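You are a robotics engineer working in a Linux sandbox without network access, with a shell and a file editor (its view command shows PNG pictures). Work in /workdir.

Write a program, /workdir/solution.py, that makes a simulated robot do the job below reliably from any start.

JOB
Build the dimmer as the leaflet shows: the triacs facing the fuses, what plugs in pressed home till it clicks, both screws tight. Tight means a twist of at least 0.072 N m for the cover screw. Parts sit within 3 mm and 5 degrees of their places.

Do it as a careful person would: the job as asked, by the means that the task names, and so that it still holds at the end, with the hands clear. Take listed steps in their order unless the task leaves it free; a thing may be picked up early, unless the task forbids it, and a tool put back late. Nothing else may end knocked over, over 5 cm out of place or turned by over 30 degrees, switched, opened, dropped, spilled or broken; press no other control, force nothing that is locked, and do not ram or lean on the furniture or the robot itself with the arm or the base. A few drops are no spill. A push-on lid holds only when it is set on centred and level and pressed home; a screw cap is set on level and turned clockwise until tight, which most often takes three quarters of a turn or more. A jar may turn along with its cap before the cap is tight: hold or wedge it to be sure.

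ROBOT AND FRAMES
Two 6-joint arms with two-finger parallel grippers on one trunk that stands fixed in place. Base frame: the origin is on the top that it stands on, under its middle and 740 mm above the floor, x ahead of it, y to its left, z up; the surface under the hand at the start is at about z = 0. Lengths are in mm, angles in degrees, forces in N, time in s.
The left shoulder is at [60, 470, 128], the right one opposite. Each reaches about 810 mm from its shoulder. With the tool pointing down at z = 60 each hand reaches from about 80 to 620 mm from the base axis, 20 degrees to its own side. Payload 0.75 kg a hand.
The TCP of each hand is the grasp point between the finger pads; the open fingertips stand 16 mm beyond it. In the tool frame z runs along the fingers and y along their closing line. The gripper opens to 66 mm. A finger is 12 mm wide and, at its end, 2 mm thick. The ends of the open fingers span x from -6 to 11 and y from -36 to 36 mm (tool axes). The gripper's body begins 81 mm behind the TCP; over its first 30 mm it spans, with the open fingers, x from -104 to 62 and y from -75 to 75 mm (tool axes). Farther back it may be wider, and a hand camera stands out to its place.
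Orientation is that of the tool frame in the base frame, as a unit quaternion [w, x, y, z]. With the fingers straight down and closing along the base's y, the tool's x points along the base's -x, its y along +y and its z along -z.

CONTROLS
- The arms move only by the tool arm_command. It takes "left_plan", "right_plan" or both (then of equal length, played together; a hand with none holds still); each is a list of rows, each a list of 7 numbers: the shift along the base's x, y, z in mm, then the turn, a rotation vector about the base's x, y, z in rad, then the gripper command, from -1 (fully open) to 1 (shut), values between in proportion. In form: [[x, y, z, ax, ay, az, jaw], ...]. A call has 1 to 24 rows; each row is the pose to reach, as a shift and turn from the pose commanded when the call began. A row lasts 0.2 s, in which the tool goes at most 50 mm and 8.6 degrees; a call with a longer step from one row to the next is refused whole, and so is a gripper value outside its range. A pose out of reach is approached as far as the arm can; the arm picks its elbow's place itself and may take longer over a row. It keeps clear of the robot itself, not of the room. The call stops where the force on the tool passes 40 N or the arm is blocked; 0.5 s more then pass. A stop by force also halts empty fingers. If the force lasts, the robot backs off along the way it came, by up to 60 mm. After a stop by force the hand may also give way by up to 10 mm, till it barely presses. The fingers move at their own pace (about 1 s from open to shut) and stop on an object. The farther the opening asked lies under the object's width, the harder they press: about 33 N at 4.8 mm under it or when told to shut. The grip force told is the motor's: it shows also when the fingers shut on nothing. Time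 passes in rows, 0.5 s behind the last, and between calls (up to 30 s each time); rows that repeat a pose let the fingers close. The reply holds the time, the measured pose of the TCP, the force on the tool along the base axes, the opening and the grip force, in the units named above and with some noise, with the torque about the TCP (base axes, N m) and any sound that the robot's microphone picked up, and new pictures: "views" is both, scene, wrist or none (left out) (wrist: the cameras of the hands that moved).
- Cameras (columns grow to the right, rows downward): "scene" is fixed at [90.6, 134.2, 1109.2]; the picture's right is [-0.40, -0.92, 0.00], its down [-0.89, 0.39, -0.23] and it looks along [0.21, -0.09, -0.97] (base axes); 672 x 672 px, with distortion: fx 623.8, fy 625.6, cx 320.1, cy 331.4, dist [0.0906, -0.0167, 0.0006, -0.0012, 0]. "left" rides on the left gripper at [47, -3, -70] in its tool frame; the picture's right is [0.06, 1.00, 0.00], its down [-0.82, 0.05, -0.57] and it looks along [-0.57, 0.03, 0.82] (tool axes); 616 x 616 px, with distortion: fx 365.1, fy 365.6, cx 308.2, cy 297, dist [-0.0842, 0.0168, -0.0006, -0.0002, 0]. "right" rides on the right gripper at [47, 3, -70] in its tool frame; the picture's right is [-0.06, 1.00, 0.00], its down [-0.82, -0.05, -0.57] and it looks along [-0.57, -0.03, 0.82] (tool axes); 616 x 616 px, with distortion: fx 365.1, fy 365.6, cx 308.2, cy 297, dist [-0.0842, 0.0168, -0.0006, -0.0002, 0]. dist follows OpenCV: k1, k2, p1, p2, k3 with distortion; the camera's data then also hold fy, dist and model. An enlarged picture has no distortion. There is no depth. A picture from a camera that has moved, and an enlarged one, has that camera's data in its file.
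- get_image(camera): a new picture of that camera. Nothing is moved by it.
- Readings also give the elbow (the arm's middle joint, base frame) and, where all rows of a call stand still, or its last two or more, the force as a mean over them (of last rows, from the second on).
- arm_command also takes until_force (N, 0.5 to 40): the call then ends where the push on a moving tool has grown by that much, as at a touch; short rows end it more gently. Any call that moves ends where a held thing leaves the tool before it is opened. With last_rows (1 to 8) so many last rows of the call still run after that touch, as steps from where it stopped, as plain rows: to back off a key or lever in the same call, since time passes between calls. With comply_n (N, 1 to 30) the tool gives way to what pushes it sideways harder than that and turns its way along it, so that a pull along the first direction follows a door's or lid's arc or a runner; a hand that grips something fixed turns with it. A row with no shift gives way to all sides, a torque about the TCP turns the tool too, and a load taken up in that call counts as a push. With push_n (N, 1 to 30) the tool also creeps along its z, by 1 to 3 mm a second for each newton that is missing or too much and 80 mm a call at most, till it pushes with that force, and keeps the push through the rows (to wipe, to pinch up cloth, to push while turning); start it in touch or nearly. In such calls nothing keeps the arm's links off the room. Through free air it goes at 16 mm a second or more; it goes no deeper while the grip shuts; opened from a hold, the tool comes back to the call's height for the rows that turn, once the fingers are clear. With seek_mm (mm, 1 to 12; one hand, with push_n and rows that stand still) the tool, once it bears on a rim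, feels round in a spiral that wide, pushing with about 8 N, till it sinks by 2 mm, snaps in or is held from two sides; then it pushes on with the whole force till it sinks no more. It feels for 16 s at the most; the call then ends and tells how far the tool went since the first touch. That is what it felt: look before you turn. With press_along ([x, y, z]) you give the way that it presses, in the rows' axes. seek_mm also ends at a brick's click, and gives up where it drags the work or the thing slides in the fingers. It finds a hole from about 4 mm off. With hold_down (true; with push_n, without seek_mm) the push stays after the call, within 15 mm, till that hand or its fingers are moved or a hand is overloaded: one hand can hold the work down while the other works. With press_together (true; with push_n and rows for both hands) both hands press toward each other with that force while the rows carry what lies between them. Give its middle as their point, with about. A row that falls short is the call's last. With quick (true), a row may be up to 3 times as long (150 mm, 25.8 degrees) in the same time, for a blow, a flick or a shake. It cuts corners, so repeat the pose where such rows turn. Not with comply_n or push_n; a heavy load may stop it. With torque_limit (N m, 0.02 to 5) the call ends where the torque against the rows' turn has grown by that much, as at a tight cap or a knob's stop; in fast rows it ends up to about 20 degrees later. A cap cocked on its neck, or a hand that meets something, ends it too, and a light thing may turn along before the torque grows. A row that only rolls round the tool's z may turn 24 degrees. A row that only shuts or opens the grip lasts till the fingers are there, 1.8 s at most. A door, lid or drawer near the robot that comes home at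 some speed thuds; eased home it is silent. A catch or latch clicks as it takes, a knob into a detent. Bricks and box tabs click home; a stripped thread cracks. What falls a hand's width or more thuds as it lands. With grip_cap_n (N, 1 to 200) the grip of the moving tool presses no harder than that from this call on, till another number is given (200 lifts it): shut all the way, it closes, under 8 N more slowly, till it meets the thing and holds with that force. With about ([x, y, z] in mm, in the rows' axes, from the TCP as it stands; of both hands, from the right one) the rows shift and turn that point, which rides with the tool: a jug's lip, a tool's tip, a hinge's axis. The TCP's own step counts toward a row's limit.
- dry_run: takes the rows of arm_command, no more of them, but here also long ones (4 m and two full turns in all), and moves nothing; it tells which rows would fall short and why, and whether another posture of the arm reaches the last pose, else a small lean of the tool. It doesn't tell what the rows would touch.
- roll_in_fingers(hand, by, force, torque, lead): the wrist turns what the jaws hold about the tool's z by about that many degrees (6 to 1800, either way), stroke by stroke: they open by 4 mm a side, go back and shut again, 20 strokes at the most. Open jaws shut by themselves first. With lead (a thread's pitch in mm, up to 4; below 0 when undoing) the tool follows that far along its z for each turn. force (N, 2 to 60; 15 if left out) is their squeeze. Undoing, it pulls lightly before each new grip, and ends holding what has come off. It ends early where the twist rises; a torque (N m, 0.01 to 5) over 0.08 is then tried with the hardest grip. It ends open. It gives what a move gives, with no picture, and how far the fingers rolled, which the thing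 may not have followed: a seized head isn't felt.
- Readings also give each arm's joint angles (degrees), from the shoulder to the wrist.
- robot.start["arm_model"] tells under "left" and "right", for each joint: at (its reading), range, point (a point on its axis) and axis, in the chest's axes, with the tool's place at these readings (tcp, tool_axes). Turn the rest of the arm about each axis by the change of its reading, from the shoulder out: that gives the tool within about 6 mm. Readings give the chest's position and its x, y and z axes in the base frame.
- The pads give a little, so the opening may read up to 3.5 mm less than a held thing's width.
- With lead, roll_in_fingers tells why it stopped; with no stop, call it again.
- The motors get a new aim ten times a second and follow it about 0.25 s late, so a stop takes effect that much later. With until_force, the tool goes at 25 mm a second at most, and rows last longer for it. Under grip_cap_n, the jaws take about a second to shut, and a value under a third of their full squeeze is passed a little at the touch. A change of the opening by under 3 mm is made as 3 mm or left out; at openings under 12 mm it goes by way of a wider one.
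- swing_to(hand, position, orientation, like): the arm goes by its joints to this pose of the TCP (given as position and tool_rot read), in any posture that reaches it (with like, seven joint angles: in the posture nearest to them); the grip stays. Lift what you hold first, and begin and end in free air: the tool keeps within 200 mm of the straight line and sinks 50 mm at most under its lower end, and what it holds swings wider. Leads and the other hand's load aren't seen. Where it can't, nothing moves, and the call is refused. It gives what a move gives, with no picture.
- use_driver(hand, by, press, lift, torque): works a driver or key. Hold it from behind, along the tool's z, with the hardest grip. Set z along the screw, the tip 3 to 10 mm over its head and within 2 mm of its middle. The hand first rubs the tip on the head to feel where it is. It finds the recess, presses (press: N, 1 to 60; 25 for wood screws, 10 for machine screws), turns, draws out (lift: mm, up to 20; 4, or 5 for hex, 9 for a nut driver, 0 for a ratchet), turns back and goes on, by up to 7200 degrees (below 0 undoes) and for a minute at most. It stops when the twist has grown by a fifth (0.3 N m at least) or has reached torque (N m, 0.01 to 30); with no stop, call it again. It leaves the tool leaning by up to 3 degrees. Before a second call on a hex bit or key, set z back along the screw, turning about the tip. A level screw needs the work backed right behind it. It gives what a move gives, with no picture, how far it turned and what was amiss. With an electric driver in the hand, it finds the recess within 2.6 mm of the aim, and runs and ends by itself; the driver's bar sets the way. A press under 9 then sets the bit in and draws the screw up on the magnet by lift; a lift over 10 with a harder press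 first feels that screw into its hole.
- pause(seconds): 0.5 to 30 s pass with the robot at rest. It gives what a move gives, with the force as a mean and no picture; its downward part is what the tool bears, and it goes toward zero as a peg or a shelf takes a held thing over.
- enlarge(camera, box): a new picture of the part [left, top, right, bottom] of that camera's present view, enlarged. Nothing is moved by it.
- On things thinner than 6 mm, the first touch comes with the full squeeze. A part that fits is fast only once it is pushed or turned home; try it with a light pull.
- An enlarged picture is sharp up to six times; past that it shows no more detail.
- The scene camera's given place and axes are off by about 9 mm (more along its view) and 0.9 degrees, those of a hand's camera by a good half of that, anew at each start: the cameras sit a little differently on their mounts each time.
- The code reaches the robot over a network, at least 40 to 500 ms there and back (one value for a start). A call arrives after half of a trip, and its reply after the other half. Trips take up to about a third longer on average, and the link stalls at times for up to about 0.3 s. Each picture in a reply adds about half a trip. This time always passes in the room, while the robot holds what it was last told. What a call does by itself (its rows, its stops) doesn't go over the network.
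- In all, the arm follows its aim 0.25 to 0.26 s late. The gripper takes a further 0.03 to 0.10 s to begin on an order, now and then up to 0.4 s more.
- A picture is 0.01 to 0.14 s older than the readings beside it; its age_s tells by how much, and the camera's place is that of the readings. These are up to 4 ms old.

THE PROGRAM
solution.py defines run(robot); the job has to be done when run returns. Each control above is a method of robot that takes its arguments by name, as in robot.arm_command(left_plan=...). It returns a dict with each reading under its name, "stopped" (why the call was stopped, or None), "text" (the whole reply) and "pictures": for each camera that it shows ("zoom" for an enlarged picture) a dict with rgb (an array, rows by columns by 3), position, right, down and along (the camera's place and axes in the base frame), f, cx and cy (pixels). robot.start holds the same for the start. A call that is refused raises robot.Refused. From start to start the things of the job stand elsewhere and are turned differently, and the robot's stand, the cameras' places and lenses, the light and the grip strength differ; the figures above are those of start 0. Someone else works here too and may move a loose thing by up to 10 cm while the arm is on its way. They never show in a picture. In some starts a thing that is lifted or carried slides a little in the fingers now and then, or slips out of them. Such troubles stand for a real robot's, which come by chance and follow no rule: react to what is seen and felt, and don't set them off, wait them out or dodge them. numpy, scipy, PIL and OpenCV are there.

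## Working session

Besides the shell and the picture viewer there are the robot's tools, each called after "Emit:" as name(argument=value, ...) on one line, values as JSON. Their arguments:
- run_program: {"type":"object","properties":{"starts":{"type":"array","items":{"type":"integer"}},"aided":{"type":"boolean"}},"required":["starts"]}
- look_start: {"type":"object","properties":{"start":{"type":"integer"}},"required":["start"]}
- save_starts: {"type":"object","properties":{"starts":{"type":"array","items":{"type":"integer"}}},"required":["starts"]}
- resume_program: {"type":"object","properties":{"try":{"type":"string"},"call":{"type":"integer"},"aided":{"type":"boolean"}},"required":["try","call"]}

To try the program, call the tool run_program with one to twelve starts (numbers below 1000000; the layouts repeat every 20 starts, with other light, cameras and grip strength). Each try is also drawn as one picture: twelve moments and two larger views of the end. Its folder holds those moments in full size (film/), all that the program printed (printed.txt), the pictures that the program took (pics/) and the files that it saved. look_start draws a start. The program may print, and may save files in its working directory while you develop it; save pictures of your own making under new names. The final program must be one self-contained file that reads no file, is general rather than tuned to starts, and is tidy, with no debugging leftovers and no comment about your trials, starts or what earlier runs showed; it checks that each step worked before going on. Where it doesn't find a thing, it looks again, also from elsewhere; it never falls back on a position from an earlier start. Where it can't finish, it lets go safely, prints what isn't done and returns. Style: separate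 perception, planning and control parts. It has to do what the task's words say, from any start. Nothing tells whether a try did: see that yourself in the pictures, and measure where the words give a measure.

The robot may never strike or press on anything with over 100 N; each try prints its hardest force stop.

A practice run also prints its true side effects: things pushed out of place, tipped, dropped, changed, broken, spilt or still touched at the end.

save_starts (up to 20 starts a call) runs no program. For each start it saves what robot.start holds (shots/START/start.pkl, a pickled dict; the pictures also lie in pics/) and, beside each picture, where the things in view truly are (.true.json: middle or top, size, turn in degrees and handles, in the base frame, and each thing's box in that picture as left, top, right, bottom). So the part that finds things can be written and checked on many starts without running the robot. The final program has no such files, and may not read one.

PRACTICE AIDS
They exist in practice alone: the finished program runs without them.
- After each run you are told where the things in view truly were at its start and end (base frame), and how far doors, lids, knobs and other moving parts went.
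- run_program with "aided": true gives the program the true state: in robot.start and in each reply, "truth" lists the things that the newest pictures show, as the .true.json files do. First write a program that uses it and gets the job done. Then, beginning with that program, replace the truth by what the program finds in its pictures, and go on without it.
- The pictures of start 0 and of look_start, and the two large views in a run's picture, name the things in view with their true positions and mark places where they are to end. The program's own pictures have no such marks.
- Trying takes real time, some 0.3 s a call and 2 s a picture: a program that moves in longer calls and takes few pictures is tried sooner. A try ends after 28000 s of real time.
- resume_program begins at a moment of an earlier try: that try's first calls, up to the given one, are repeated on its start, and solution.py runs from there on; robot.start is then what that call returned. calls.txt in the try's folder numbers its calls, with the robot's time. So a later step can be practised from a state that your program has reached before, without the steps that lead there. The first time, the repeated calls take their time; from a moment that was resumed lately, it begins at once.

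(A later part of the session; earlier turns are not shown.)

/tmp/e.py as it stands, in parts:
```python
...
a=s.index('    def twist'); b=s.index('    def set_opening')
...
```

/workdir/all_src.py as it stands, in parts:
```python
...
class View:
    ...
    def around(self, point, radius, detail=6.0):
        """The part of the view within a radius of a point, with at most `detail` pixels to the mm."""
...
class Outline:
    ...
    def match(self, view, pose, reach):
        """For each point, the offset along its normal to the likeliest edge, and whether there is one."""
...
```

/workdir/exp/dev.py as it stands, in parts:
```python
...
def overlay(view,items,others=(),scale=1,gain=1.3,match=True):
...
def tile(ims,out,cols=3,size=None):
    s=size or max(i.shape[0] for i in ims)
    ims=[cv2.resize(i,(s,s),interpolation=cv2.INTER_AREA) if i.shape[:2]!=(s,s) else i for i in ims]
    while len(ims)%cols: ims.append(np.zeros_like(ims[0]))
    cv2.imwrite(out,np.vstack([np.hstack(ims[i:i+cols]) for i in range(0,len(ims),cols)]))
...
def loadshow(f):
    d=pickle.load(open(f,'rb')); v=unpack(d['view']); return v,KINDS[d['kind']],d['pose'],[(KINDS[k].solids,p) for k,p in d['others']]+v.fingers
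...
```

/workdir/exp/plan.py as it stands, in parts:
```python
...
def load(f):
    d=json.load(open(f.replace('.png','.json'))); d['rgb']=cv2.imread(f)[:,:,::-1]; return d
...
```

View /tmp/a.png

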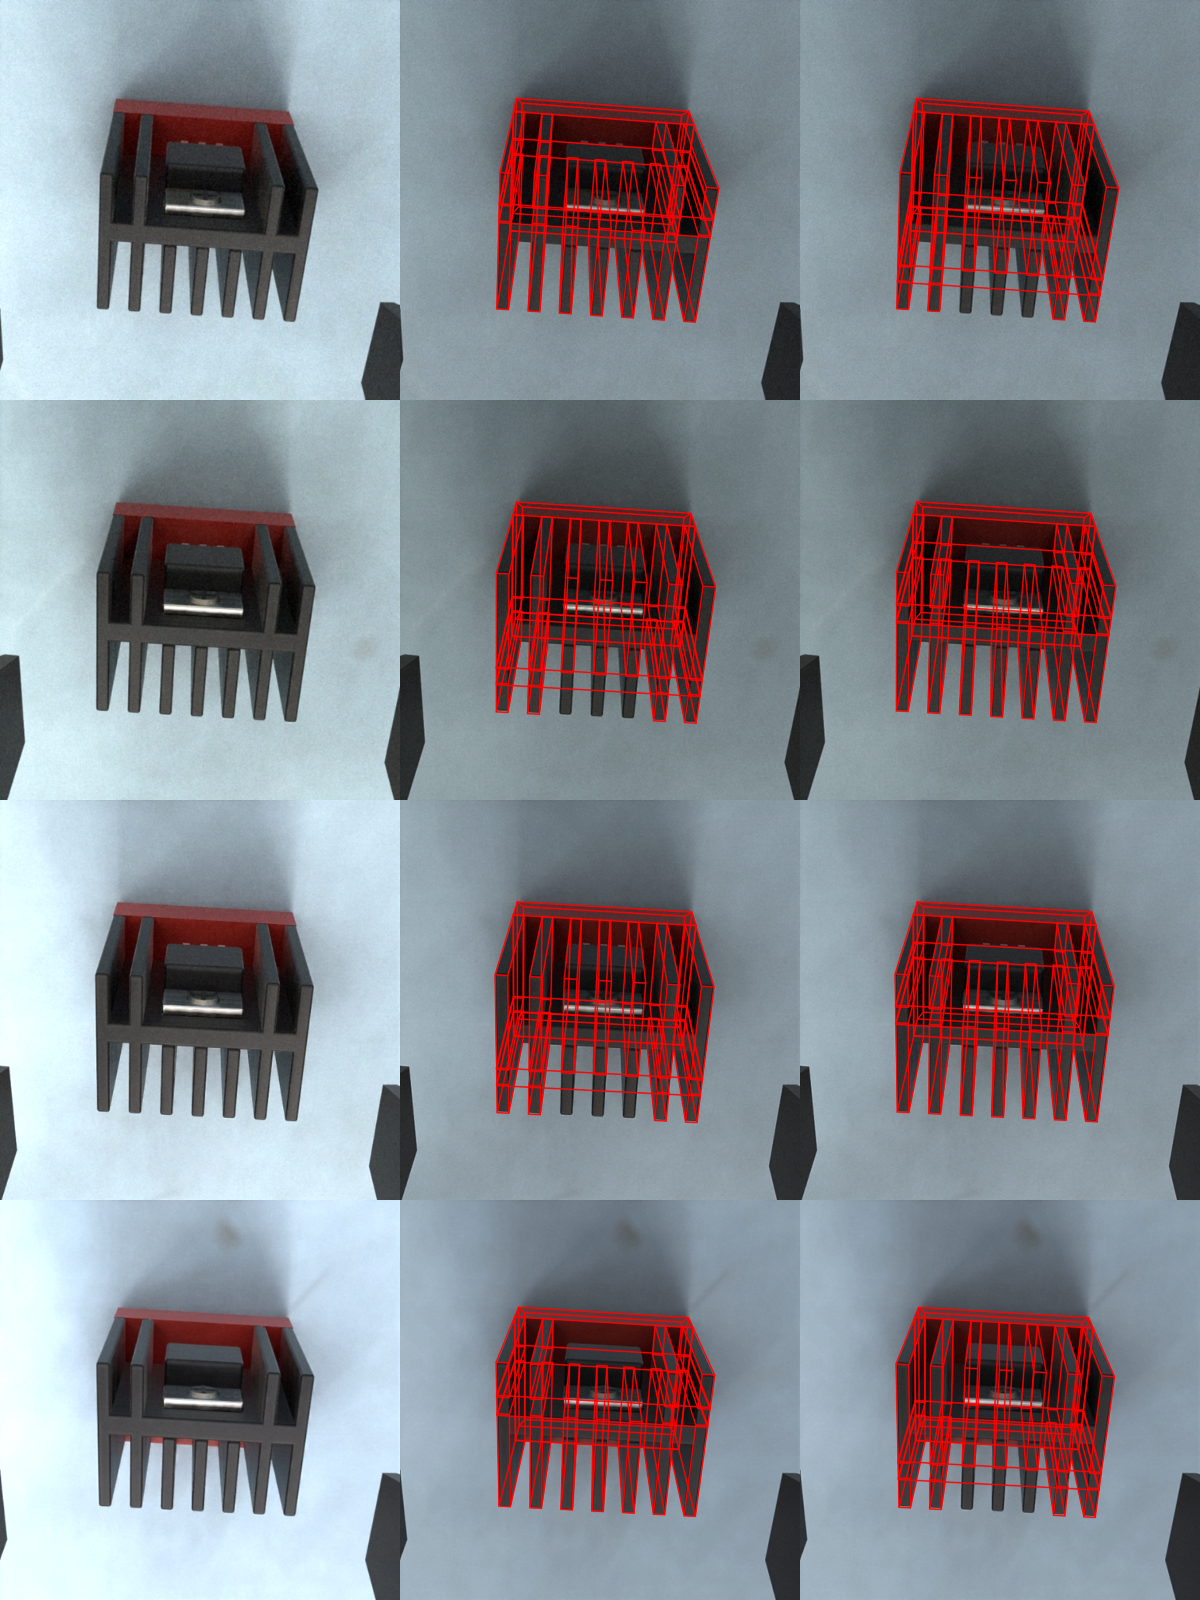

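```bash
cd /workdir && cat > /tmp/t11.py <<'E'
import pickle,numpy as np,collections
data=pickle.load(open('/tmp/tw2.pkl','rb'))
for name,fn in [('q',lambda cr,q,pa:100*q),('p.4',lambda cr,q,pa:-pa[0.4]),('cr',lambda cr,q,pa:cr),('cr+10q',lambda cr,q,pa:cr+10*q),('cr+100q',lambda cr,q,pa:cr+100*q),('cr+p',lambda cr,q,pa:cr-pa[0.4]),('cr+2p',lambda cr,q,pa:cr-2*pa[0.4]),('cr+p1',lambda cr,q,pa:cr-pa[1.0]),('cr+p1+20q',lambda cr,q,pa:cr-pa[1.0]+20*q)]:
    ms=collections.defaultdict(list)
    for f,k,up,right,cr,q,pa in data:
        if f in('108/0509','105/0363'): right=1
        sc=fn(cr,q,pa); ms[k[:3],int(up)].append(round(float(sc[right]-np.delete(sc,right).max())))
    print(name,{k:(sorted(v)[:4],int(np.median(v))) for k,v in ms.items()})
E
python3 /tmp/t11.py; grep -n -i "triac" runs/050_start105/log.txt | head -20; grep -n "twins" runs/050_start105/log.txt | head -20
```

```text
q {('cap', 0): ([-15, -14, -13, -11], 5), ('cap', 1): ([-6, -6, -2, -2], 0), ('rel', 0): ([-29, -21, -11, -10], -1), ('rel', 1): ([0, 1, 3, 4], 7), ('tri', 0): ([-17, -17, -13, -13], -2), ('tri', 1): ([7, 8, 8, 17], 21), ('ter', 0): ([6, 7, 8, 9], 18), ('ter', 1): ([-1, 0, 1, 1], 4)}
p.4 {('cap', 0): ([-8, -8, -8, -6], 8), ('cap', 1): ([-4, -4, -4, -3], -1), ('rel', 0): ([-7, -4, -2, -1], 5), ('rel', 1): ([66, 79, 184, 184], 189), ('tri', 0): ([-61, -36, -33, -15], 67), ('tri', 1): ([37, 40, 41, 48], 62), ('ter', 0): ([-27, 0, 40, 43], 61), ('ter', 1): ([11, 11, 12, 13], 22)}
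cr {('cap', 0): ([-2, -2, 0, 1], 48), ('cap', 1): ([14, 30, 32, 33], 36), ('rel', 0): ([22, 38, 50, 50], 54), ('rel', 1): ([49, 51, 87, 87], 91), ('tri', 0): ([54, 118, 122, 130], 220), ('tri', 1): ([-9, 3, 4, 17], 57), ('ter', 0): ([93, 110, 119, 120], 160), ('ter', 1): ([76, 81, 82, 86], 91)}
cr+10q {('cap', 0): ([-3, -1, -1, 1], 48), ('cap', 1): ([14, 30, 32, 32], 36), ('rel', 0): ([22, 39, 49, 50], 54), ('rel', 1): ([51, 53, 89, 89], 93), ('tri', 0): ([55, 118, 123, 131], 220), ('tri', 1): ([-7, 4, 6, 19], 59), ('ter', 0): ([95, 112, 120, 123], 162), ('ter', 1): ([76, 81, 83, 86], 91)}
cr+100q {('cap', 0): ([-17, -3, -2, 0], 48), ('cap', 1): ([14, 30, 31, 33], 36), ('rel', 0): ([27, 30, 42, 43], 53), ('rel', 1): ([68, 75, 100, 101], 110), ('tri', 0): ([63, 113, 139, 139], 224), ('tri', 1): ([12, 21, 21, 35], 79), ('ter', 0): ([110, 126, 129, 141], 181), ('ter', 1): ([76, 82, 86, 89], 96)}
cr+p {('cap', 0): ([-7, -7, 1, 1], 52), ('cap', 1): ([16, 26, 30, 30], 35), ('rel', 0): ([33, 47, 49, 50], 63), ('rel', 1): ([117, 128, 274, 277], 282), ('tri', 0): ([109, 159, 181, 182], 292), ('tri', 1): ([56, 56, 57, 60], 118), ('ter', 0): ([66, 131, 154, 160], 224), ('ter', 1): ([91, 94, 100, 101], 113)}
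cr+2p {('cap', 0): ([-15, -15, 2, 4], 56), ('cap', 1): ([18, 22, 26, 27], 33), ('rel', 0): ([39, 44, 47, 49], 68), ('rel', 1): ([182, 206, 460, 463], 469), ('tri', 0): ([48, 127, 167, 222], 343), ('tri', 1): ([97, 110, 110, 115], 182), ('ter', 0): ([39, 131, 199, 200], 288), ('ter', 1): ([106, 106, 111, 114], 139)}
cr+p1 {('cap', 0): ([-6, -4, -4, 0], 50), ('cap', 1): ([15, 28, 31, 32], 35), ('rel', 0): ([26, 44, 49, 50], 59), ('rel', 1): ([109, 111, 216, 230], 272), ('tri', 0): ([167, 175, 182, 203], 279), ('tri', 1): ([44, 45, 46, 68], 115), ('ter', 0): ([64, 128, 142, 145], 206), ('ter', 1): ([85, 88, 96, 96], 102)}
cr+p1+20q {('cap', 0): ([-6, -4, -4, -3], 51), ('cap', 1): ([15, 28, 32, 32], 36), ('rel', 0): ([28, 46, 47, 49], 59), ('rel', 1): ([114, 115, 218, 232], 274), ('tri', 0): ([167, 174, 184, 200], 278), ('tri', 1): ([48, 49, 49, 71], 119), ('ter', 0): ([67, 129, 143, 148], 209), ('ter', 1): ([85, 89, 97, 97], 103)}
25:[45|93]   cand triac 0.83 [298.9  357.11   9.  ] 2 False
26:[45|93]   cand triac 0.82 [230.52 377.85   9.  ] 1 False
59:[45|93]   cand triac 0.16 [139.8  360.59   9.  ] 0 True
286:[329|785] STEP 9 fit the triac
287:[329|785] MOVE left triac [298.9  357.11   9.  ] cost 2 lean 0 0 [340. 400.   9.]
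289:[331|793]   measure triac 0.72 247 0.89 [ 0.06  0.13 -0.29] [ 0.32  0.4  -0.27]
295:[339|808]   held triac 0.66 331 [ 0.22 -0.19  0.31 -0.24  0.85 -0.04] 24.8
298:[343|816] MOVE left triac [340. 400.   9.] cost 11 lean 40 50 [340. 420.  17.]
300:[346|826]   measure triac 0.65 334 0.81 [ 0.03 -0.01  0.03] [-0.59 -0.24 -0.51]
307:[355|846]   held triac 0.65 292 [ 0.1  -0.21  0.41 -0.31 -0.11 -0.32] 24.8
310:[359|853] MOVE left triac [340. 420.  17.] cost 0 lean 0 0 True
312:[362|860]   measure triac 0.64 204 0.73 [0.   0.04 0.07] [-0.17  0.4  -0.32]
314:[363|860] MOVE left triac [339.83 420.4   17.  ] cost 0 lean 0 0 True
316:[366|871]   measure triac 0.51 163 0.62 [0.01 0.01 0.12] [ 0.59  0.09 -0.33]
318:[367|871] MOVE left triac [340.43 420.49  17.  ] cost 0 lean 0 0 True
320:[370|880]   measure triac 0.66 216 0.74 [ 0.03  0.07 -0.04] [-0.64  0.04 -0.6 ]
325:[377|897]   held triac 0.46 193 [-0.13 -0.21  0.33  0.08 -0.43 -0.3 ] 24.8
335:[386|915] STEP 10 fit the triac
336:[386|915] MOVE left triac [230.52 377.85   9.  ] cost 13 lean 40 50 [340. 400.  17.]
338:[388|922]   measure triac 0.73 240 0.93 [-0.02  0.07 -0.67] [ 0.42  0.07 -0.55]
178:[197|468]   twins [54.46  0.45]
191:[214|505]   twins [67.06 33.5 ]
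210:[235|558]   twins [-26.7   59.83]
225:[257|618]   twins [58.79 27.58]
242:[275|657]   twins [ 4.98 11.17 58.5   5.21]
257:[293|701]   twins [58.18 10.85 18.75 11.36]
269:[310|741]   twins [66.42 44.91 14.08 40.37]
290:[332|793]   twins [430.7  275.58]
301:[347|826]   twins [627.1  278.31]
313:[363|860]   twins [286.84 292.8 ]
317:[367|871]   twins [194.88 413.17]
339:[389|922]   twins [563.29 391.2 ]
351:[405|959]   twins [296.93 250.9 ]
372:[429|1019]   twins [118.9  -23.59]
385:[445|1052]   twins [ 87.01 -39.56]
398:[462|1091]   twins [108.98  16.93]
418:[482|1137]   twins [123.11 -74.35]
429:[498|1174]   twins [120.73 -25.64]
440:[514|1210]   twins [110.31  21.54]
```

```bash
cd /workdir && cat > /tmp/q.py <<'E'
import glob,re,collections,numpy as np
d=collections.defaultdict(list)
for f in sorted(glob.glob('/workdir/runs/05[0-2]*/log.txt')):
    for l in open(f):
        m=re.match(r'\[(\d+)\|\d+\]\s+measure ([a-z ]+?) ([\d.]+) (\d+) ([\d.]+)',l)
        if m: d[m[2]].append((float(m[3]),float(m[5]),f.split('start')[1].split('/')[0]+'/'+m[1]))
for k,v in d.items():
    v.sort(); print(k,len(v),'med',v[len(v)//2][:2],v[:9])
E
python3 /tmp/q.py
```

```text
board 30 med (0.78, 0.8) [(0.38, 0.71, '115/88'), (0.4, 0.74, '111/108'), (0.67, 0.67, '104/88'), (0.69, 0.69, '101/88'), (0.71, 0.71, '105/95'), (0.72, 0.78, '102/107'), (0.74, 0.63, '107/52'), (0.74, 0.71, '109/55'), (0.74, 0.74, '115/70')]
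fuse 42 med (0.69, 0.84) [(0.44, 0.7, '117/137'), (0.45, 0.9, '114/73'), (0.52, 0.82, '112/101'), (0.52, 0.86, '117/183'), (0.55, 0.86, '110/75'), (0.56, 0.9, '102/128'), (0.57, 0.92, '108/77'), (0.61, 0.74, '102/156'), (0.62, 0.88, '119/75')]
fuse holder 5 med (0.77, 0.97) [(0.73, 0.95, '122/161'), (0.77, 0.96, '102/147'), (0.77, 0.97, '109/99'), (0.79, 0.99, '117/156'), (0.81, 0.98, '101/132')]
choke 37 med (0.95, 0.69) [(0.0, 0.0, '103/129'), (0.14, 0.49, '111/217'), (0.21, 0.39, '111/207'), (0.23, 0.44, '111/304'), (0.25, 0.45, '111/294'), (0.66, 0.73, '117/203'), (0.66, 0.75, '115/162'), (0.7, 0.74, '106/116'), (0.78, 0.71, '115/180')]
capacitor 104 med (0.88, 0.89) [(0.15, 0.2, '122/245'), (0.3, 0.57, '122/277'), (0.31, 0.8, '122/275'), (0.33, 0.57, '122/309'), (0.33, 0.58, '122/273'), (0.34, 0.59, '122/307'), (0.36, 0.84, '122/303'), (0.37, 0.97, '122/346'), (0.41, 0.77, '122/270')]
relay 57 med (0.83, 0.94) [(0.0, 0.0, '119/268'), (0.55, 0.82, '117/377'), (0.55, 0.86, '108/381'), (0.6, 0.89, '115/268'), (0.63, 0.93, '110/279'), (0.64, 0.89, '117/373'), (0.65, 0.66, '104/303'), (0.65, 0.7, '117/408'), (0.69, 0.61, '101/365')]
triac 80 med (0.65, 0.76) [(0.0, 0.0, '115/341'), (0.44, 0.84, '122/510'), (0.45, 0.82, '114/333'), (0.47, 0.83, '104/338'), (0.47, 0.84, '117/482'), (0.47, 0.86, '104/372'), (0.49, 0.6, '108/512'), (0.49, 0.86, '109/325'), (0.49, 0.89, '110/356')]
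terminal block 76 med (0.81, 0.93) [(0.36, 0.58, '115/427'), (0.43, 0.65, '115/450'), (0.52, 0.56, '115/405'), (0.64, 0.9, '115/453'), (0.66, 0.89, '104/447'), (0.66, 0.91, '115/455'), (0.69, 0.91, '105/428'), (0.7, 0.91, '115/432'), (0.71, 0.91, '101/583')]
cover 19 med (0.91, 0.88) [(0.28, 0.79, '108/643'), (0.31, 0.83, '108/617'), (0.88, 0.95, '104/487'), (0.89, 0.92, '107/474'), (0.89, 0.92, '119/523'), (0.89, 0.94, '122/656'), (0.89, 0.96, '102/547'), (0.9, 0.86, '108/654'), (0.9, 0.95, '115/500')]
screw 59 med (0.56, 0.73) [(0.26, 1.0, '104/586'), (0.29, 0.81, '104/637'), (0.37, 0.67, '114/522'), (0.38, 0.72, '114/505'), (0.39, 0.65, '122/729'), (0.43, 0.6, '104/532'), (0.44, 0.7, '106/551'), (0.44, 0.78, '110/514'), (0.46, 0.76, '110/529')]
screwdriver 19 med (0.62, 0.87) [(0.51, 0.85, '122/898'), (0.52, 0.89, '114/718'), (0.54, 0.79, '102/831'), (0.54, 0.81, '122/1069'), (0.56, 0.85, '108/865'), (0.57, 0.83, '102/788'), (0.57, 0.87, '115/767'), (0.57, 0.87, '119/753'), (0.58, 0.84, '105/772')]
knob 28 med (0.81, 0.86) [(0.74, 0.8, '117/888'), (0.74, 0.83, '122/1316'), (0.75, 0.77, '114/910'), (0.75, 0.83, '101/926'), (0.75, 0.83, '110/849'), (0.76, 0.8, '115/830'), (0.77, 0.79, '115/851'), (0.78, 0.76, '107/777'), (0.78, 0.77, '105/832')]
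```

```bash
cd /workdir && cat exp/dev.py | head -80; cat exp/show.py
```

```text
import sys,json,glob,pickle,os
def _load(names=None):
    src=''.join(open(f).read() for f in sorted(glob.glob('/workdir/src/[a-y]_*.py')))
    exec(compile(src,'/workdir/all_src.py','exec'),globals())
    open('/workdir/all_src.py','w').write(src)
_load()
DEBUG=False
np.set_printoptions(precision=2,suppress=True,linewidth=170)
def loadpic(f):
    d=json.load(open(f.replace('.png','.json'))); d['rgb']=cv2.imread(f)[:,:,::-1].copy(); return d
def overlay(view,items,others=(),scale=1,gain=1.3,match=True):
    im=cv2.resize(np.clip(view.rgb[:,:,::-1]*float(gain),0,255).astype(np.uint8),None,fx=scale,fy=scale,interpolation=cv2.INTER_CUBIC)
    for k,(s,p) in enumerate(items):
        o=Outline(view,s,p,list(others)+[it for j,it in enumerate(items) if j!=k],spacing=4,limit=2500)
        if not len(o.points): continue
        px,n,off,found=o.match(view,p,2.0)
        for u,f,d in zip(px,found,off):
            cv2.circle(im,(int(((u[0]+.5)*scale-.5)*16),int(((u[1]+.5)*scale-.5)*16)),14,(0,255,0) if f and abs(d)<1.2 else (255,0,255),-1,cv2.LINE_AA,4)
    return im
def tile(ims,out,cols=3,size=None):
    s=size or max(i.shape[0] for i in ims)
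    ims=[cv2.resize(i,(s,s),interpolation=cv2.INTER_AREA) if i.shape[:2]!=(s,s) else i for i in ims]
    while len(ims)%cols: ims.append(np.zeros_like(ims[0]))
    cv2.imwrite(out,np.vstack([np.hstack(ims[i:i+cols]) for i in range(0,len(ims),cols)]))
def qm(q): return Rotation.from_quat([q[1],q[2],q[3],q[0]]).as_matrix()
def tw(T):
    t=to_twist(T); return np.r_[t[:3],np.degrees(t[3:])]
def loadplan(f):
    d=pickle.load(open(f,'rb')); v=View.__new__(View); v.rgb=cv2.imdecode(d['rgb'],1); v.focal,v.centre,v.pose,v.dist,v._tones=d['focal'],d['centre'],d['pose'],np.zeros(5),{}; v.size=np.array(v.rgb.shape[1::-1]); return v
def grid(ims,out,cols,scale=1):
    ims=[cv2.resize(i,None,fx=scale,fy=scale,interpolation=cv2.INTER_AREA) for i in ims]
    while len(ims)%cols: ims.append(np.zeros_like(ims[0]))
    cv2.imwrite(out,np.vstack([np.hstack(ims[i:i+cols]) for i in range(0,len(ims),cols)]))
def truth(s): return json.load(open(f'/workdir/shots/{s%20}/pics/000_scene.true.json'))['things']
def unpack(d):
    v=View.__new__(View); v.rgb=cv2.imdecode(d['rgb'],1); v.focal,v.centre,v.pose,v.dist,v._tones=d['focal'],d['centre'],d['pose'],d['dist'],{}
    v.size=np.array(v.rgb.shape[1::-1]); v.fingers=[(finger_shape(o),p) for p,o in d['fingers']]; return v
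class FakeRobot:
    def __init__(s,n): s.start=pickle.load(open(f'/workdir/shots/{n%20}/start.pkl','rb'))
def fake(n):
    L=Lookout(FakeRobot(n))
    for a in (L.left,L.right):
        def play(rows,a=a,**k): a.aim=a.read=forward(a.side,rows[-1]-a.offsets); a.rows=getattr(a,'rows',0)+len(rows)
        a.play=play; a.look=lambda:None
    return L
KINDS={k.name:k for k in STOCK}
def loadworld(n,W=None):
    W=W or World(); th,W.bare,off=pickle.load(open(f'/tmp/world{n}.pkl','rb')); W.things=[Thing(KINDS[k],p) for k,p in th]; return W
def P(*a): 
    if DEBUG: print(*a)
def SHOW(*a): pass
def loadshow(f):
    d=pickle.load(open(f,'rb')); v=unpack(d['view']); return v,KINDS[d['kind']],d['pose'],[(KINDS[k].solids,p) for k,p in d['others']]+v.fingers
def loadck(f,robot=None):
    class U(pickle.Unpickler):
        def persistent_load(s,p): return KINDS[p[1]] if p[0]=='kind' else robot if p[0]=='robot' else globals()[p[1]]
    B=U(open(glob.glob('/workdir/runs/'+f)[0],'rb')).load(); new=leaflet()
    for a,b in zip(new,B.seats): a.thing=b.thing
    B.seats=new; return B
def wire(view,items,scale,gain=1.2):
    im=cv2.resize(np.clip(view.rgb[:,:,::-1]*float(gain),0,255).astype(np.uint8),None,fx=scale,fy=scale,interpolation=cv2.INTER_CUBIC)
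    for solids,pose in items:
        for s in solids:
            for e in s.edges:
                if e[12]:
                    a,b=((view.project(apply(pose,e[:6].reshape(2,3)))+.5)*scale-.5)*16
                    cv2.line(im,tuple(a.astype(int)),tuple(b.astype(int)),(0,0,255),1,cv2.LINE_AA,4)
    return im
def showfiles(run,pat): return sorted(glob.glob(glob.glob(f'/workdir/runs/{run}*')[0]+f'/show/*{pat}*.pkl'))
CFG={}
def sweep_views(run,B,n=12):
    ck=sorted(glob.glob(glob.glob(f'/workdir/runs/{run}')[0]+'/pics/*left.png'))
    a=B.left; k=len(a.calibration.sightings); out=[]
    for f in ck[1+k:1+k+n]: a.opening=66; out.append(balanced(a.view(loadpic(f))))
    return out
# ./py exp/show.py RUN size cols [c] pattern...   (c: crop round the thing)
from dev import *
run,size,cols=sys.argv[1],int(sys.argv[2]),int(sys.argv[3]); pats=sys.argv[4:]; crop='c' in pats; raw='r' in pats; ims=[]
for p in pats:
    for f in sorted(glob.glob(glob.glob(f'/workdir/runs/{run}*')[0]+f'/show/*{p}*.pkl')) if len(p)>1 else ():
        v,k,pose,oth=loadshow(f)
        if crop: v=v.around(pose[:3,3],k.radius+10,20)
        im=overlay(v,[] if raw else [(k.solids,pose)],oth,size/v.size.max()); im=cv2.copyMakeBorder(im,0,max(0,size-im.shape[0]),0,max(0,size-im.shape[1]),0)[:size,:size].copy()
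        cv2.putText(im,os.path.basename(f)[:-4],(4,16),0,0.5,(0,255,255),1); ims.append(im)
tile(ims,'/tmp/a.png',cols,size); print(len(ims))
```

```bash
cd /workdir && cat > exp/mshow.py <<'E'
# ./py exp/mshow.py size cols [c] run/pattern ...
from dev import *
size,cols=int(sys.argv[1]),int(sys.argv[2]); pats=sys.argv[3:]; crop='c' in pats; raw='r' in pats; ims=[]
for p in pats:
    if '/' not in p: continue
    run,p=p.split('/')
    for f in sorted(glob.glob(sorted(glob.glob(f'/workdir/runs/*start{run}' if '_' not in run else f'/workdir/runs/{run}'))[-1]+f'/show/*{p}*.pkl')):
        v,k,pose,oth=loadshow(f)
        if crop: v=v.around(pose[:3,3],k.radius+10,20)
        im=overlay(v,[] if raw else [(k.solids,pose)],oth,size/v.size.max()); im=cv2.copyMakeBorder(im,0,max(0,size-im.shape[0]),0,max(0,size-im.shape[1]),0)[:size,:size].copy()
        cv2.putText(im,run+' '+os.path.basename(f)[:-4],(4,16),0,0.5,(0,255,255),1); ims.append(im)
tile(ims,'/tmp/a.png',cols,size); print(len(ims))
E
./py exp/mshow.py 400 4 c 115/0088*meas 111/0108*meas 111/0207*meas 115/0405*meas 115/0427*meas 115/0450*meas 108/0617*meas 108/0512*meas; ./lg 052_start115 "held|lowered|at grasp|gripped|carrier|pressed|arm_command" | sed -n '/STEP 11/,/STEP 13/p'
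```

```text
8
[401|958] STEP 11 fit the terminal block
[401|958] MOVE right terminal block [139. 26.73 7.1] cost 22 lean 50 40 [120. 160. 10.5]
[405|972] measure terminal block 0.52 133 0.56 [0.12 0.01 0.13] [5.87 4.92 -0.1]
[406|972] twins [64.71 -31.32]
[406|972] MOVE right terminal block [144.87 31.65 7.1] cost 22 lean 50 40 [120. 160. 10.5]
[408|978] measure terminal block 0.93 242 0.9 [0.06 0.06 0.34] [8.82 0.75 -0.19]
[408|978] MOVE right terminal block [153.69 32.4 7.1] cost 20 lean 50 40 [140. 40. 10.5]
[410|983] measure terminal block 0.93 255 0.88 [0.08 0.05 -0.] [-0.08 0.22 -0.04]
[423|1015] MOVE left terminal block [140. 40. 10.5] cost 0 lean 0 0 True
[427|1026] measure terminal block 0.36 74 0.58 [0.04 -0.01 -1.07] [-5.7 -0.28 -0.31]
[428|1026] twins [68.17 -17.04]
[428|1026] MOVE left terminal block [134.3 39.72 10.5] cost 0 lean 0 0 True
[430|1031] measure terminal block 0.78 159 0.92 [0.02 -0.01 0.13] [-8.62 -3.08 -0.87]
[430|1031] MOVE left terminal block [125.68 36.64 10.5] cost 0 lean 0 0 True
[432|1035] measure terminal block 0.7 144 0.91 [0.04 0. 0.01] [0.25 -0.09 -0.97]
[446|1063] CHECKPOINT 446
[446|1063] STEP 12 fit the terminal block
[446|1063] MOVE right terminal block [386.69 -12.62 7.09] cost 16 lean 35 55 [140. 40. 10.5]
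[450|1075] measure terminal block 0.43 64 0.65 [-0.02 -0.04 1.02] [8.53 7.15 -0.24]
[451|1075] twins [94.27 -42.34]
[451|1075] MOVE right terminal block [395.22 -5.46 7.09] cost 20 lean 45 45 [140. 40. 10.5]
[453|1080] measure terminal block 0.64 126 0.9 [-0.01 -0.04 -0.09] [6.65 6.38 0.58]
[453|1080] MOVE right terminal block [401.87 0.91 7.09] cost 25 lean 45 45 [120. 160. 10.5]
[455|1084] measure terminal block 0.66 130 0.91 [-0.03 -0.04 -0.02] [-0.2 -0.08 0.8]
[469|1119] MOVE left terminal block [120. 160. 10.5] cost 0 lean 0 0 True
[474|1134] measure terminal block 0.75 157 0.91 [0.03 -0.02 -1.16] [-11.66 -4.7 -0.8]
[475|1134] twins [103.89 -7.18]
[475|1134] MOVE left terminal block [108.34 155.3 10.5] cost 0 lean 0 0 True
[477|1138] measure terminal block 0.77 160 0.91 [0.07 0.02 0.05] [-0.14 -0.15 -0.72]
[494|1175] CHECKPOINT 494
[494|1175] STEP 13 fit the cover
```

View /tmp/a.png

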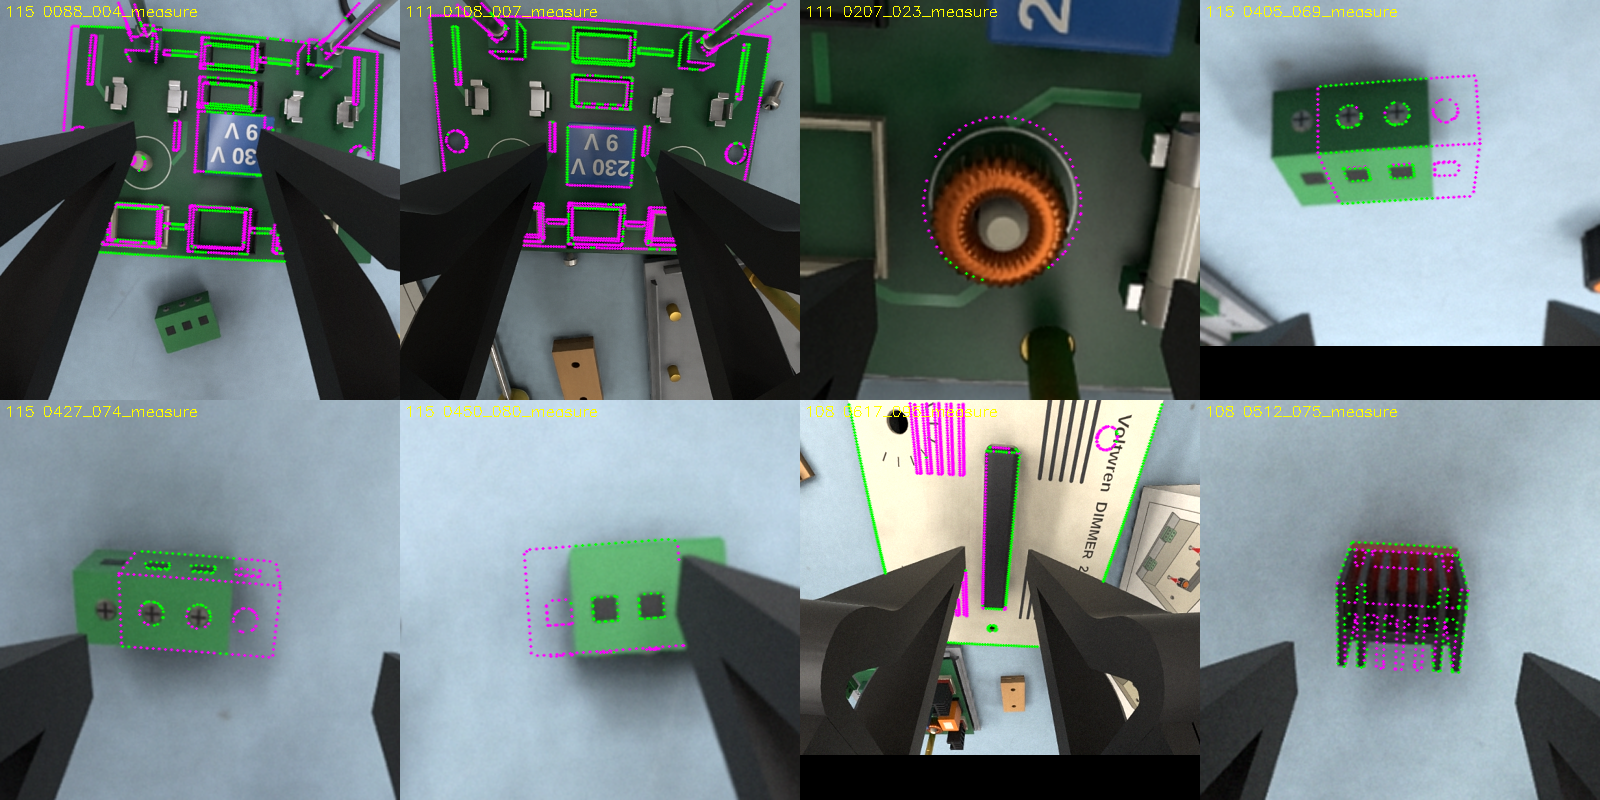

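```bash
cd /workdir && ./lg 052_start111 "at grasp|gripped|pressed" | sed -n '/STEP 4/,$p' | head -70 | cut -c1-150; ./py exp/mshow.py 400 4 c 111/seated
```

```text
[168|428] STEP 4 fit the choke
[168|428] MOVE left choke [346.65 394.14 6.53] cost 7 lean 0 0 True
[171|436] measure choke 0.94 60 0.65 [-0.01 0. 0.] [-2.63 0.72 0.1]
[179|455] held choke 0.57 47 [-0.31 0.06 0.32 -0.2 0.14 0.] 24.1
[179|455] carrier board 0.73 656 [0.1 0.04 0.69 0.24 -0.09 0.24]
[184|468] lowered 11.0 [-0.2 1.14 11.12] [-1.4 -0.1 2.9]
[185|470] lowered -0.8 [0.68 0.09 -0.4] [0.5 -1. 2.9]
[189|476] carrier board 0.73 657 [-0.03 0.03 0.41 0.18 -0.08 -0.01]
[189|476] seated 0.66 [0.35 0.71 -0.92] 0.4
[189|476] CHECKPOINT 189
[189|476] STEP 5 fit the choke
[189|476] TROUBLE 5 fit the choke there is no way to take the choke
[196|493] carrier board 0.8 724 [0.78 -0.15 0.48 0.14 0. -0.11]
[196|493] TROUBLE 5 fit the choke there is no way to take the choke
[203|508] carrier board 0.81 726 [0.12 -0.15 0.62 0.17 -0.01 0.02]
[203|508] MOVE left choke [338.3 205.14 39.22] cost 0 lean 0 0 True
[207|521] measure choke 0.21 13 0.39 [0. -0. -0.] [3.43 -4.05 -0.09]
[207|521] TROUBLE 5 fit the choke the choke is not where it was
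[214|532] carrier board 0.77 696 [-0.2 0.21 0.79 0.16 0.1 -0.07]
[214|532] MOVE left choke [342.54 208.14 39.22] cost 7 lean 0 0 True
[217|542] measure choke 0.14 8 0.49 [0. 0.01 0.] [0.38 6.67 -0.01]
[217|542] TROUBLE 5 fit the choke the choke is not where it was
[224|553] carrier board 0.8 722 [0.12 0.06 0.4 0.16 0.01 0.08]
[283|656] TROUBLE 5 fit the choke the choke is not to be found
[291|672] carrier board 0.75 675 [-0.31 -0.04 0.66 0.19 0.06 -0.09]
[291|672] MOVE left choke [343.61 208.67 39.22] cost 7 lean 0 0 True
[294|681] measure choke 0.25 16 0.45 [0. -0. -0.] [-7.13 5.97 -0.03]
[294|681] TROUBLE 5 fit the choke the choke is not where it was
[301|691] carrier board 0.78 704 [-0.04 0.29 0.9 0.29 -0.01 0.01]
[301|691] MOVE left choke [338.24 207.26 39.22] cost 0 lean 0 0 True
[304|699] measure choke 0.23 15 0.44 [-0. -0. -0.] [-0.9 -3.88 -0.06]
[304|699] TROUBLE 5 fit the choke the choke is not where it was
[311|709] carrier board 0.75 679 [0.39 -0.58 0.6 0.15 0.06 -0.01]
[321|723] TROUBLE 5 fit the choke there is no way to take the choke
[325|733] END rss 271 cpu 68
2
```

View /tmp/a.png

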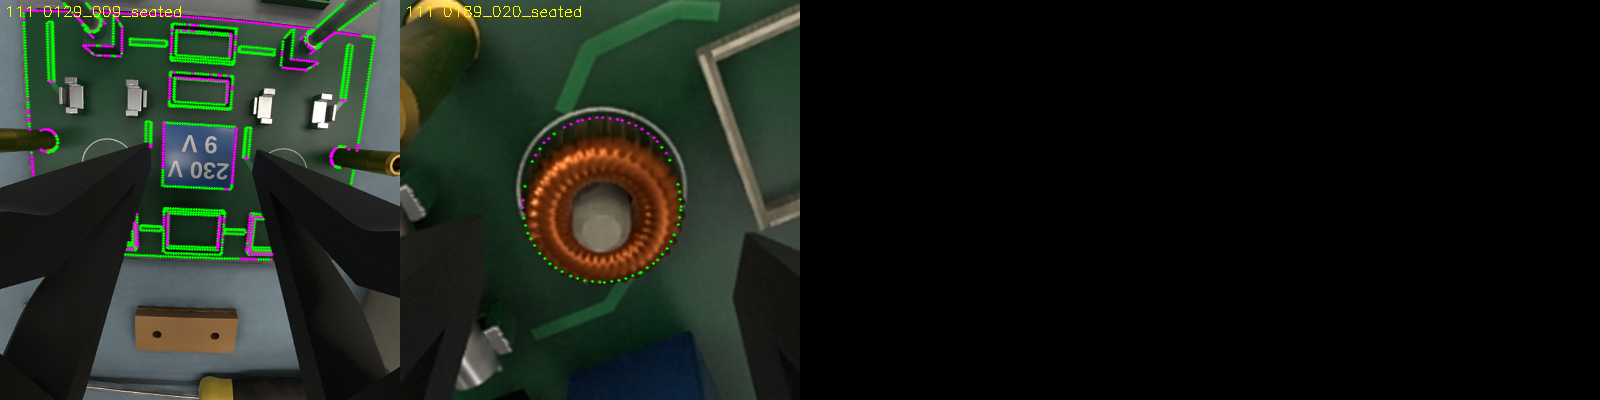

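```bash
cd /workdir && cat exp/x_foot.py; cut -c1-330 runs/053_start11/log.txt | head -40; wc -l runs/053_start11/log.txt; cat runs/053_start11/calls.txt | head -5
```

```text
def run(robot):
    import pickle,re
    a=Arm(robot,'left'); out=[]
    rng=np.random.default_rng(1)
    a.travel([a.solve(shift(60,470,120)@rot_z(-40)@shift(260)@rot_y(180))])
    for k in range(500):
        if k%250==0: op=(39,17)[k//250]; a.grip(op)
        az=rng.uniform(-110,25); roll=rng.choice([rng.uniform(-25,25),rng.uniform(-150,150)]); lr=rng.uniform(0,45); lt=rng.choice([0,rng.normal(0,15)]); z=rng.choice([17,17,rng.uniform(12,70)])
        rs=np.r_[170,155,np.arange(146,105,-2.)]; P=[shift(60,470,z)@rot_z(az)@shift(r)@rot_x(lt)@rot_y(lr)@rot_z(roll)@rot_y(180) for r in rs]
        P=[shift(60,470,100)@rot_z(az)@shift(260)@rot_x(lt/2)@rot_y(lr/2)@rot_z(roll/2)@rot_y(180)]+P
        plan=[[*map(float,p[:3,3]-a.aim[:3,3]),*map(float,to_twist(p@inverse(a.aim))[3:]),a.jaw] for p in P]
        try: t=robot.dry_run(left_plan=plan)['text']
        except Exception as e: t='REF '+str(e)
        out.append((op,az,roll,lr,lt,z,t,P))
    pickle.dump(out,open('dry.pkl','wb'))
def P(*a): pass
1 2.2 s arm_command
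2 4.2 s arm_command
3 4.3 s dry_run
4 4.5 s dry_run
5 4.7 s dry_runcut: runs/053_start11/log.txt: No such file or directory
wc: runs/053_start11/log.txt: No such file or directory
```

```bash
cd /workdir && python3 - <<'E'
import pickle,re,collections
d=pickle.load(open('runs/053_start11/dry.pkl','rb'))
for x in d[:3]+d[260:262]: print([round(v) for v in x[:6]],x[6][:900],'\n')
c=collections.Counter(re.sub(r'[-\d.]+','#',l)[:110] for x in d for l in x[6].split('\n'))
for k,v in c.most_common(14): print(v,k)
E
```

```text
[39, -41, -107, 14, 7, 17] left hand would fall short: row 4, 5, 6, 7, 8, 9, 10, 11, 12, 13, 14, 15, 16, 17, 18, 19, 20, 21, 22, 23, 24 (row 4: the arm would meet the robot's body; short by 8.0 mm and 0.0 degrees; no clear posture reaches the last pose from here) 

[39, -36, -24, 24, 0, 30] left hand would fall short: row 11, 12, 13, 14, 15, 16, 17, 18, 19, 20, 21, 22, 23, 24 (row 11: the arm would meet the robot's body; short by 4.0 mm and 0.0 degrees; no clear posture reaches the last pose from here) 

[39, -49, -29, 12, 0, 17] left hand would fall short: row 9, 10, 11, 12, 13, 14, 15, 16, 17, 18, 19, 20, 21, 22, 23, 24 (row 9: the arm would meet the robot's body; short by 5.0 mm and 0.0 degrees; no clear posture reaches the last pose from here) 

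[17, -99, -127, 44, 0, 17] left hand would fall short: row 2, 3, 4, 5, 6, 7, 8, 9, 10, 11, 12, 13, 14, 15, 16, 17, 18, 19, 20, 21, 22, 23, 24 (row 2: joint 6 at its end (1 is at the shoulder); short by 30.0 mm and 73.0 degrees; no clear posture reaches the last pose from here) 

[17, -81, -53, 34, 0, 36] left hand would fall short: row 17, 18, 19, 20, 21, 22, 23, 24 (row 17: the arm would meet the robot's body; short by 4.0 mm and 0.0 degrees; no clear posture reaches the last pose from here) 

42 left hand would fall short: row #, #, #, #, #, #, #, #, # (row #: the arm would meet the robot's body; short b
41 left hand would fall short: row #, #, #, #, #, #, #, #, #, #, # (row #: the arm would meet the robot's body; s
39 left hand would fall short: row #, #, #, #, #, #, #, # (row #: the arm would meet the robot's body; short by #
38 left hand would fall short: row #, #, #, #, #, #, #, #, #, #, #, #, # (row #: the arm would meet the robot's b
37 left hand would fall short: row #, #, #, #, #, #, #, #, #, # (row #: the arm would meet the robot's body; shor
34 left hand would fall short: row #, #, #, #, #, #, #, #, #, #, #, #, #, #, #, #, #, #, #, #, # (row #: the arm 
34 left hand would fall short: row #, #, #, #, #, #, #, #, #, #, #, # (row #: the arm would meet the robot's body
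31 left hand would fall short: row #, #, #, #, #, #, #, #, #, #, #, #, #, # (row #: the arm would meet the robot'
30 left hand would fall short: row #, #, #, #, #, #, # (row #: the arm would meet the robot's body; short by # mm
27 left hand would fall short: row #, #, #, #, #, #, #, #, #, #, #, #, #, #, #, # (row #: the arm would meet the 
21 left hand would fall short: row #, #, #, #, #, #, #, #, #, #, #, #, #, #, # (row #: the arm would meet the rob
21 left hand would fall short: row #, #, #, #, #, #, #, #, #, #, #, #, #, #, #, #, # (row #: the arm would meet t
20 left hand would fall short: row #, #, #, #, #, #, #, #, #, #, #, #, #, #, #, #, #, # (row #: the arm would mee
18 left hand would fall short: row #, #, #, #, #, # (row #: the arm would meet the robot's body; short by # mm an
```

```bash
cd /workdir && grep -hE "arm_command" runs/05[0-2]*/log.txt | grep -v -iE "snap|click" | sed -E 's/^\[[0-9|]+\] //' | cut -c1-260 | sort | uniq -c | sort -rn | head -20; grep -n -B12 -A6 "robot's body" runs/052_start122/log.txt | grep -v cand | cut -c1-220 | head -60
```

```text
   1150 arm_command stops so far: 1
      2 arm_command stopped in row 6 (left hand): the held thing left the tool; the commanded pose is now the measured one
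      1 arm_command stops so far: 1|stopped in row 4 (left hand): the arm was blocked (hand on the robot's body); the commanded pose is now the measured one
      1 arm_command stopped in row 7 (left hand): the held thing left the tool; the commanded pose is now the measured one
      1 arm_command stopped in row 3 (left hand): the held thing left the tool; the commanded pose is now the measured one
      1 arm_command left hand out of reach, approached as far as the arm can: row 4 (row 4: the arm would meet the robot's body; short by 6.0 mm and 0.0 degrees)
      1 arm_command left hand out of reach, approached as far as the arm can: row 2 (row 2: the arm would meet the robot's body; short by 4.0 mm and 0.0 degrees)|stops so far: 1
      1 arm_command heard: pop
107-[128|318] arm_command heard: snap
108-[128|318]   pressed 20 [ 0.09 -0.19 -0.66] [-0.42  0.29 22.06]
109-[131|323] CHECKPOINT 131
110-[131|323] STEP 3 fit the fuse
111-[131|323] MOVE left fuse [184.09 466.07  10.8 ] cost 54 lean 45 45 [ 60. 160.   5.]
112-[134|334]     app [1.2  0.09 1.76] [-0.55 -0.72 -0.17  0.19  0.1  -0.58]
113-[135|335]   measure fuse 0.82 89 0.59 [-0.07  0.04 -1.14] [0.51 0.72 0.26]
114-[136|338]     app [ 1.04 -0.42 -0.79] [-0.09  0.42 -0.16 -0.22 -0.07  0.08]
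115-[137|340]     app [-0.13  0.14 -0.17] [-0.08 -0.02  0.01  0.11 -0.06 -0.22]
116-[138|342]   at grasp [-0.59  0.51 -0.49  0.1  -0.22 -0.2 ] [1.  1.3 3.6]
117-[139|343]   gripped 15.6 9.6 29.6
118-[139|343] TROUBLE 3 fit the fuse the fingers missed the fuse
119:[143|349] arm_command stops so far: 1|stopped in row 4 (left hand): the arm was blocked (hand on the robot's body); the commanded pose is now the measured one
120-[144|353] arm_command stops so far: 1
121-[145|354] arm_command stops so far: 1
122-[145|354] MOVE left fuse [184.6  466.79  10.8 ] cost 84 lean 45 45 [ 60. 160.   5.]
123-[146|357] arm_command stops so far: 1
124-[147|360] arm_command stops so far: 1
125-[147|360]     app [-0.25 -0.65 -0.62] [ 0.01  0.23  0.08 -0.15 -0.07  0.33]
--
1147-[723|1568]     app [-0.74 -0.13 -1.02] [-0.22 -0.01  0.25  0.31 -0.42 -0.5 ]
1148-[724|1570] arm_command stops so far: 1
1149-[724|1570]   lowered -0.8 [-0.91  1.09 -0.6 ] [-1.   2.2  6. ]
1150-[725|1571] arm_command stops so far: 1
1151-[726|1573] arm_command stops so far: 1
1152-[726|1573] MOVE left screw [180.    60.     4.54] cost 17 lean 35 43 True
1153-[727|1577] arm_command stops so far: 1
1154-[727|1577]     app [-1.22  0.44 -1.41] [-0.16 -0.13  0.49  0.02 -0.5   0.14]
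1155-[728|1578] arm_command stops so far: 1
1156-[729|1578]   measure screw 0.39 57 0.65 [-0.02  0.03 -1.98] [-2.32  0.37  0.12]
1157-[730|1581] arm_command stops so far: 1
1158-[730|1581]     app [ 0.02 -0.29  0.49] [ 0.07  0.01 -0.18 -0.16  0.13  0.23]
1159:[731|1582] arm_command left hand out of reach, approached as far as the arm can: row 2 (row 2: the arm would meet the robot's body; short by 4.0 mm and 0.0 degrees)|stops so far: 1
1160-[731|1582] TROUBLE 15 fit the screw the arm fell short
1161-[732|1583] arm_command stops so far: 1
1162-[733|1584] arm_command stops so far: 1
1163-[734|1586] arm_command stops so far: 1
1164-[735|1589] arm_command stops so far: 1
1165-[736|1590] arm_command stops so far: 1
```

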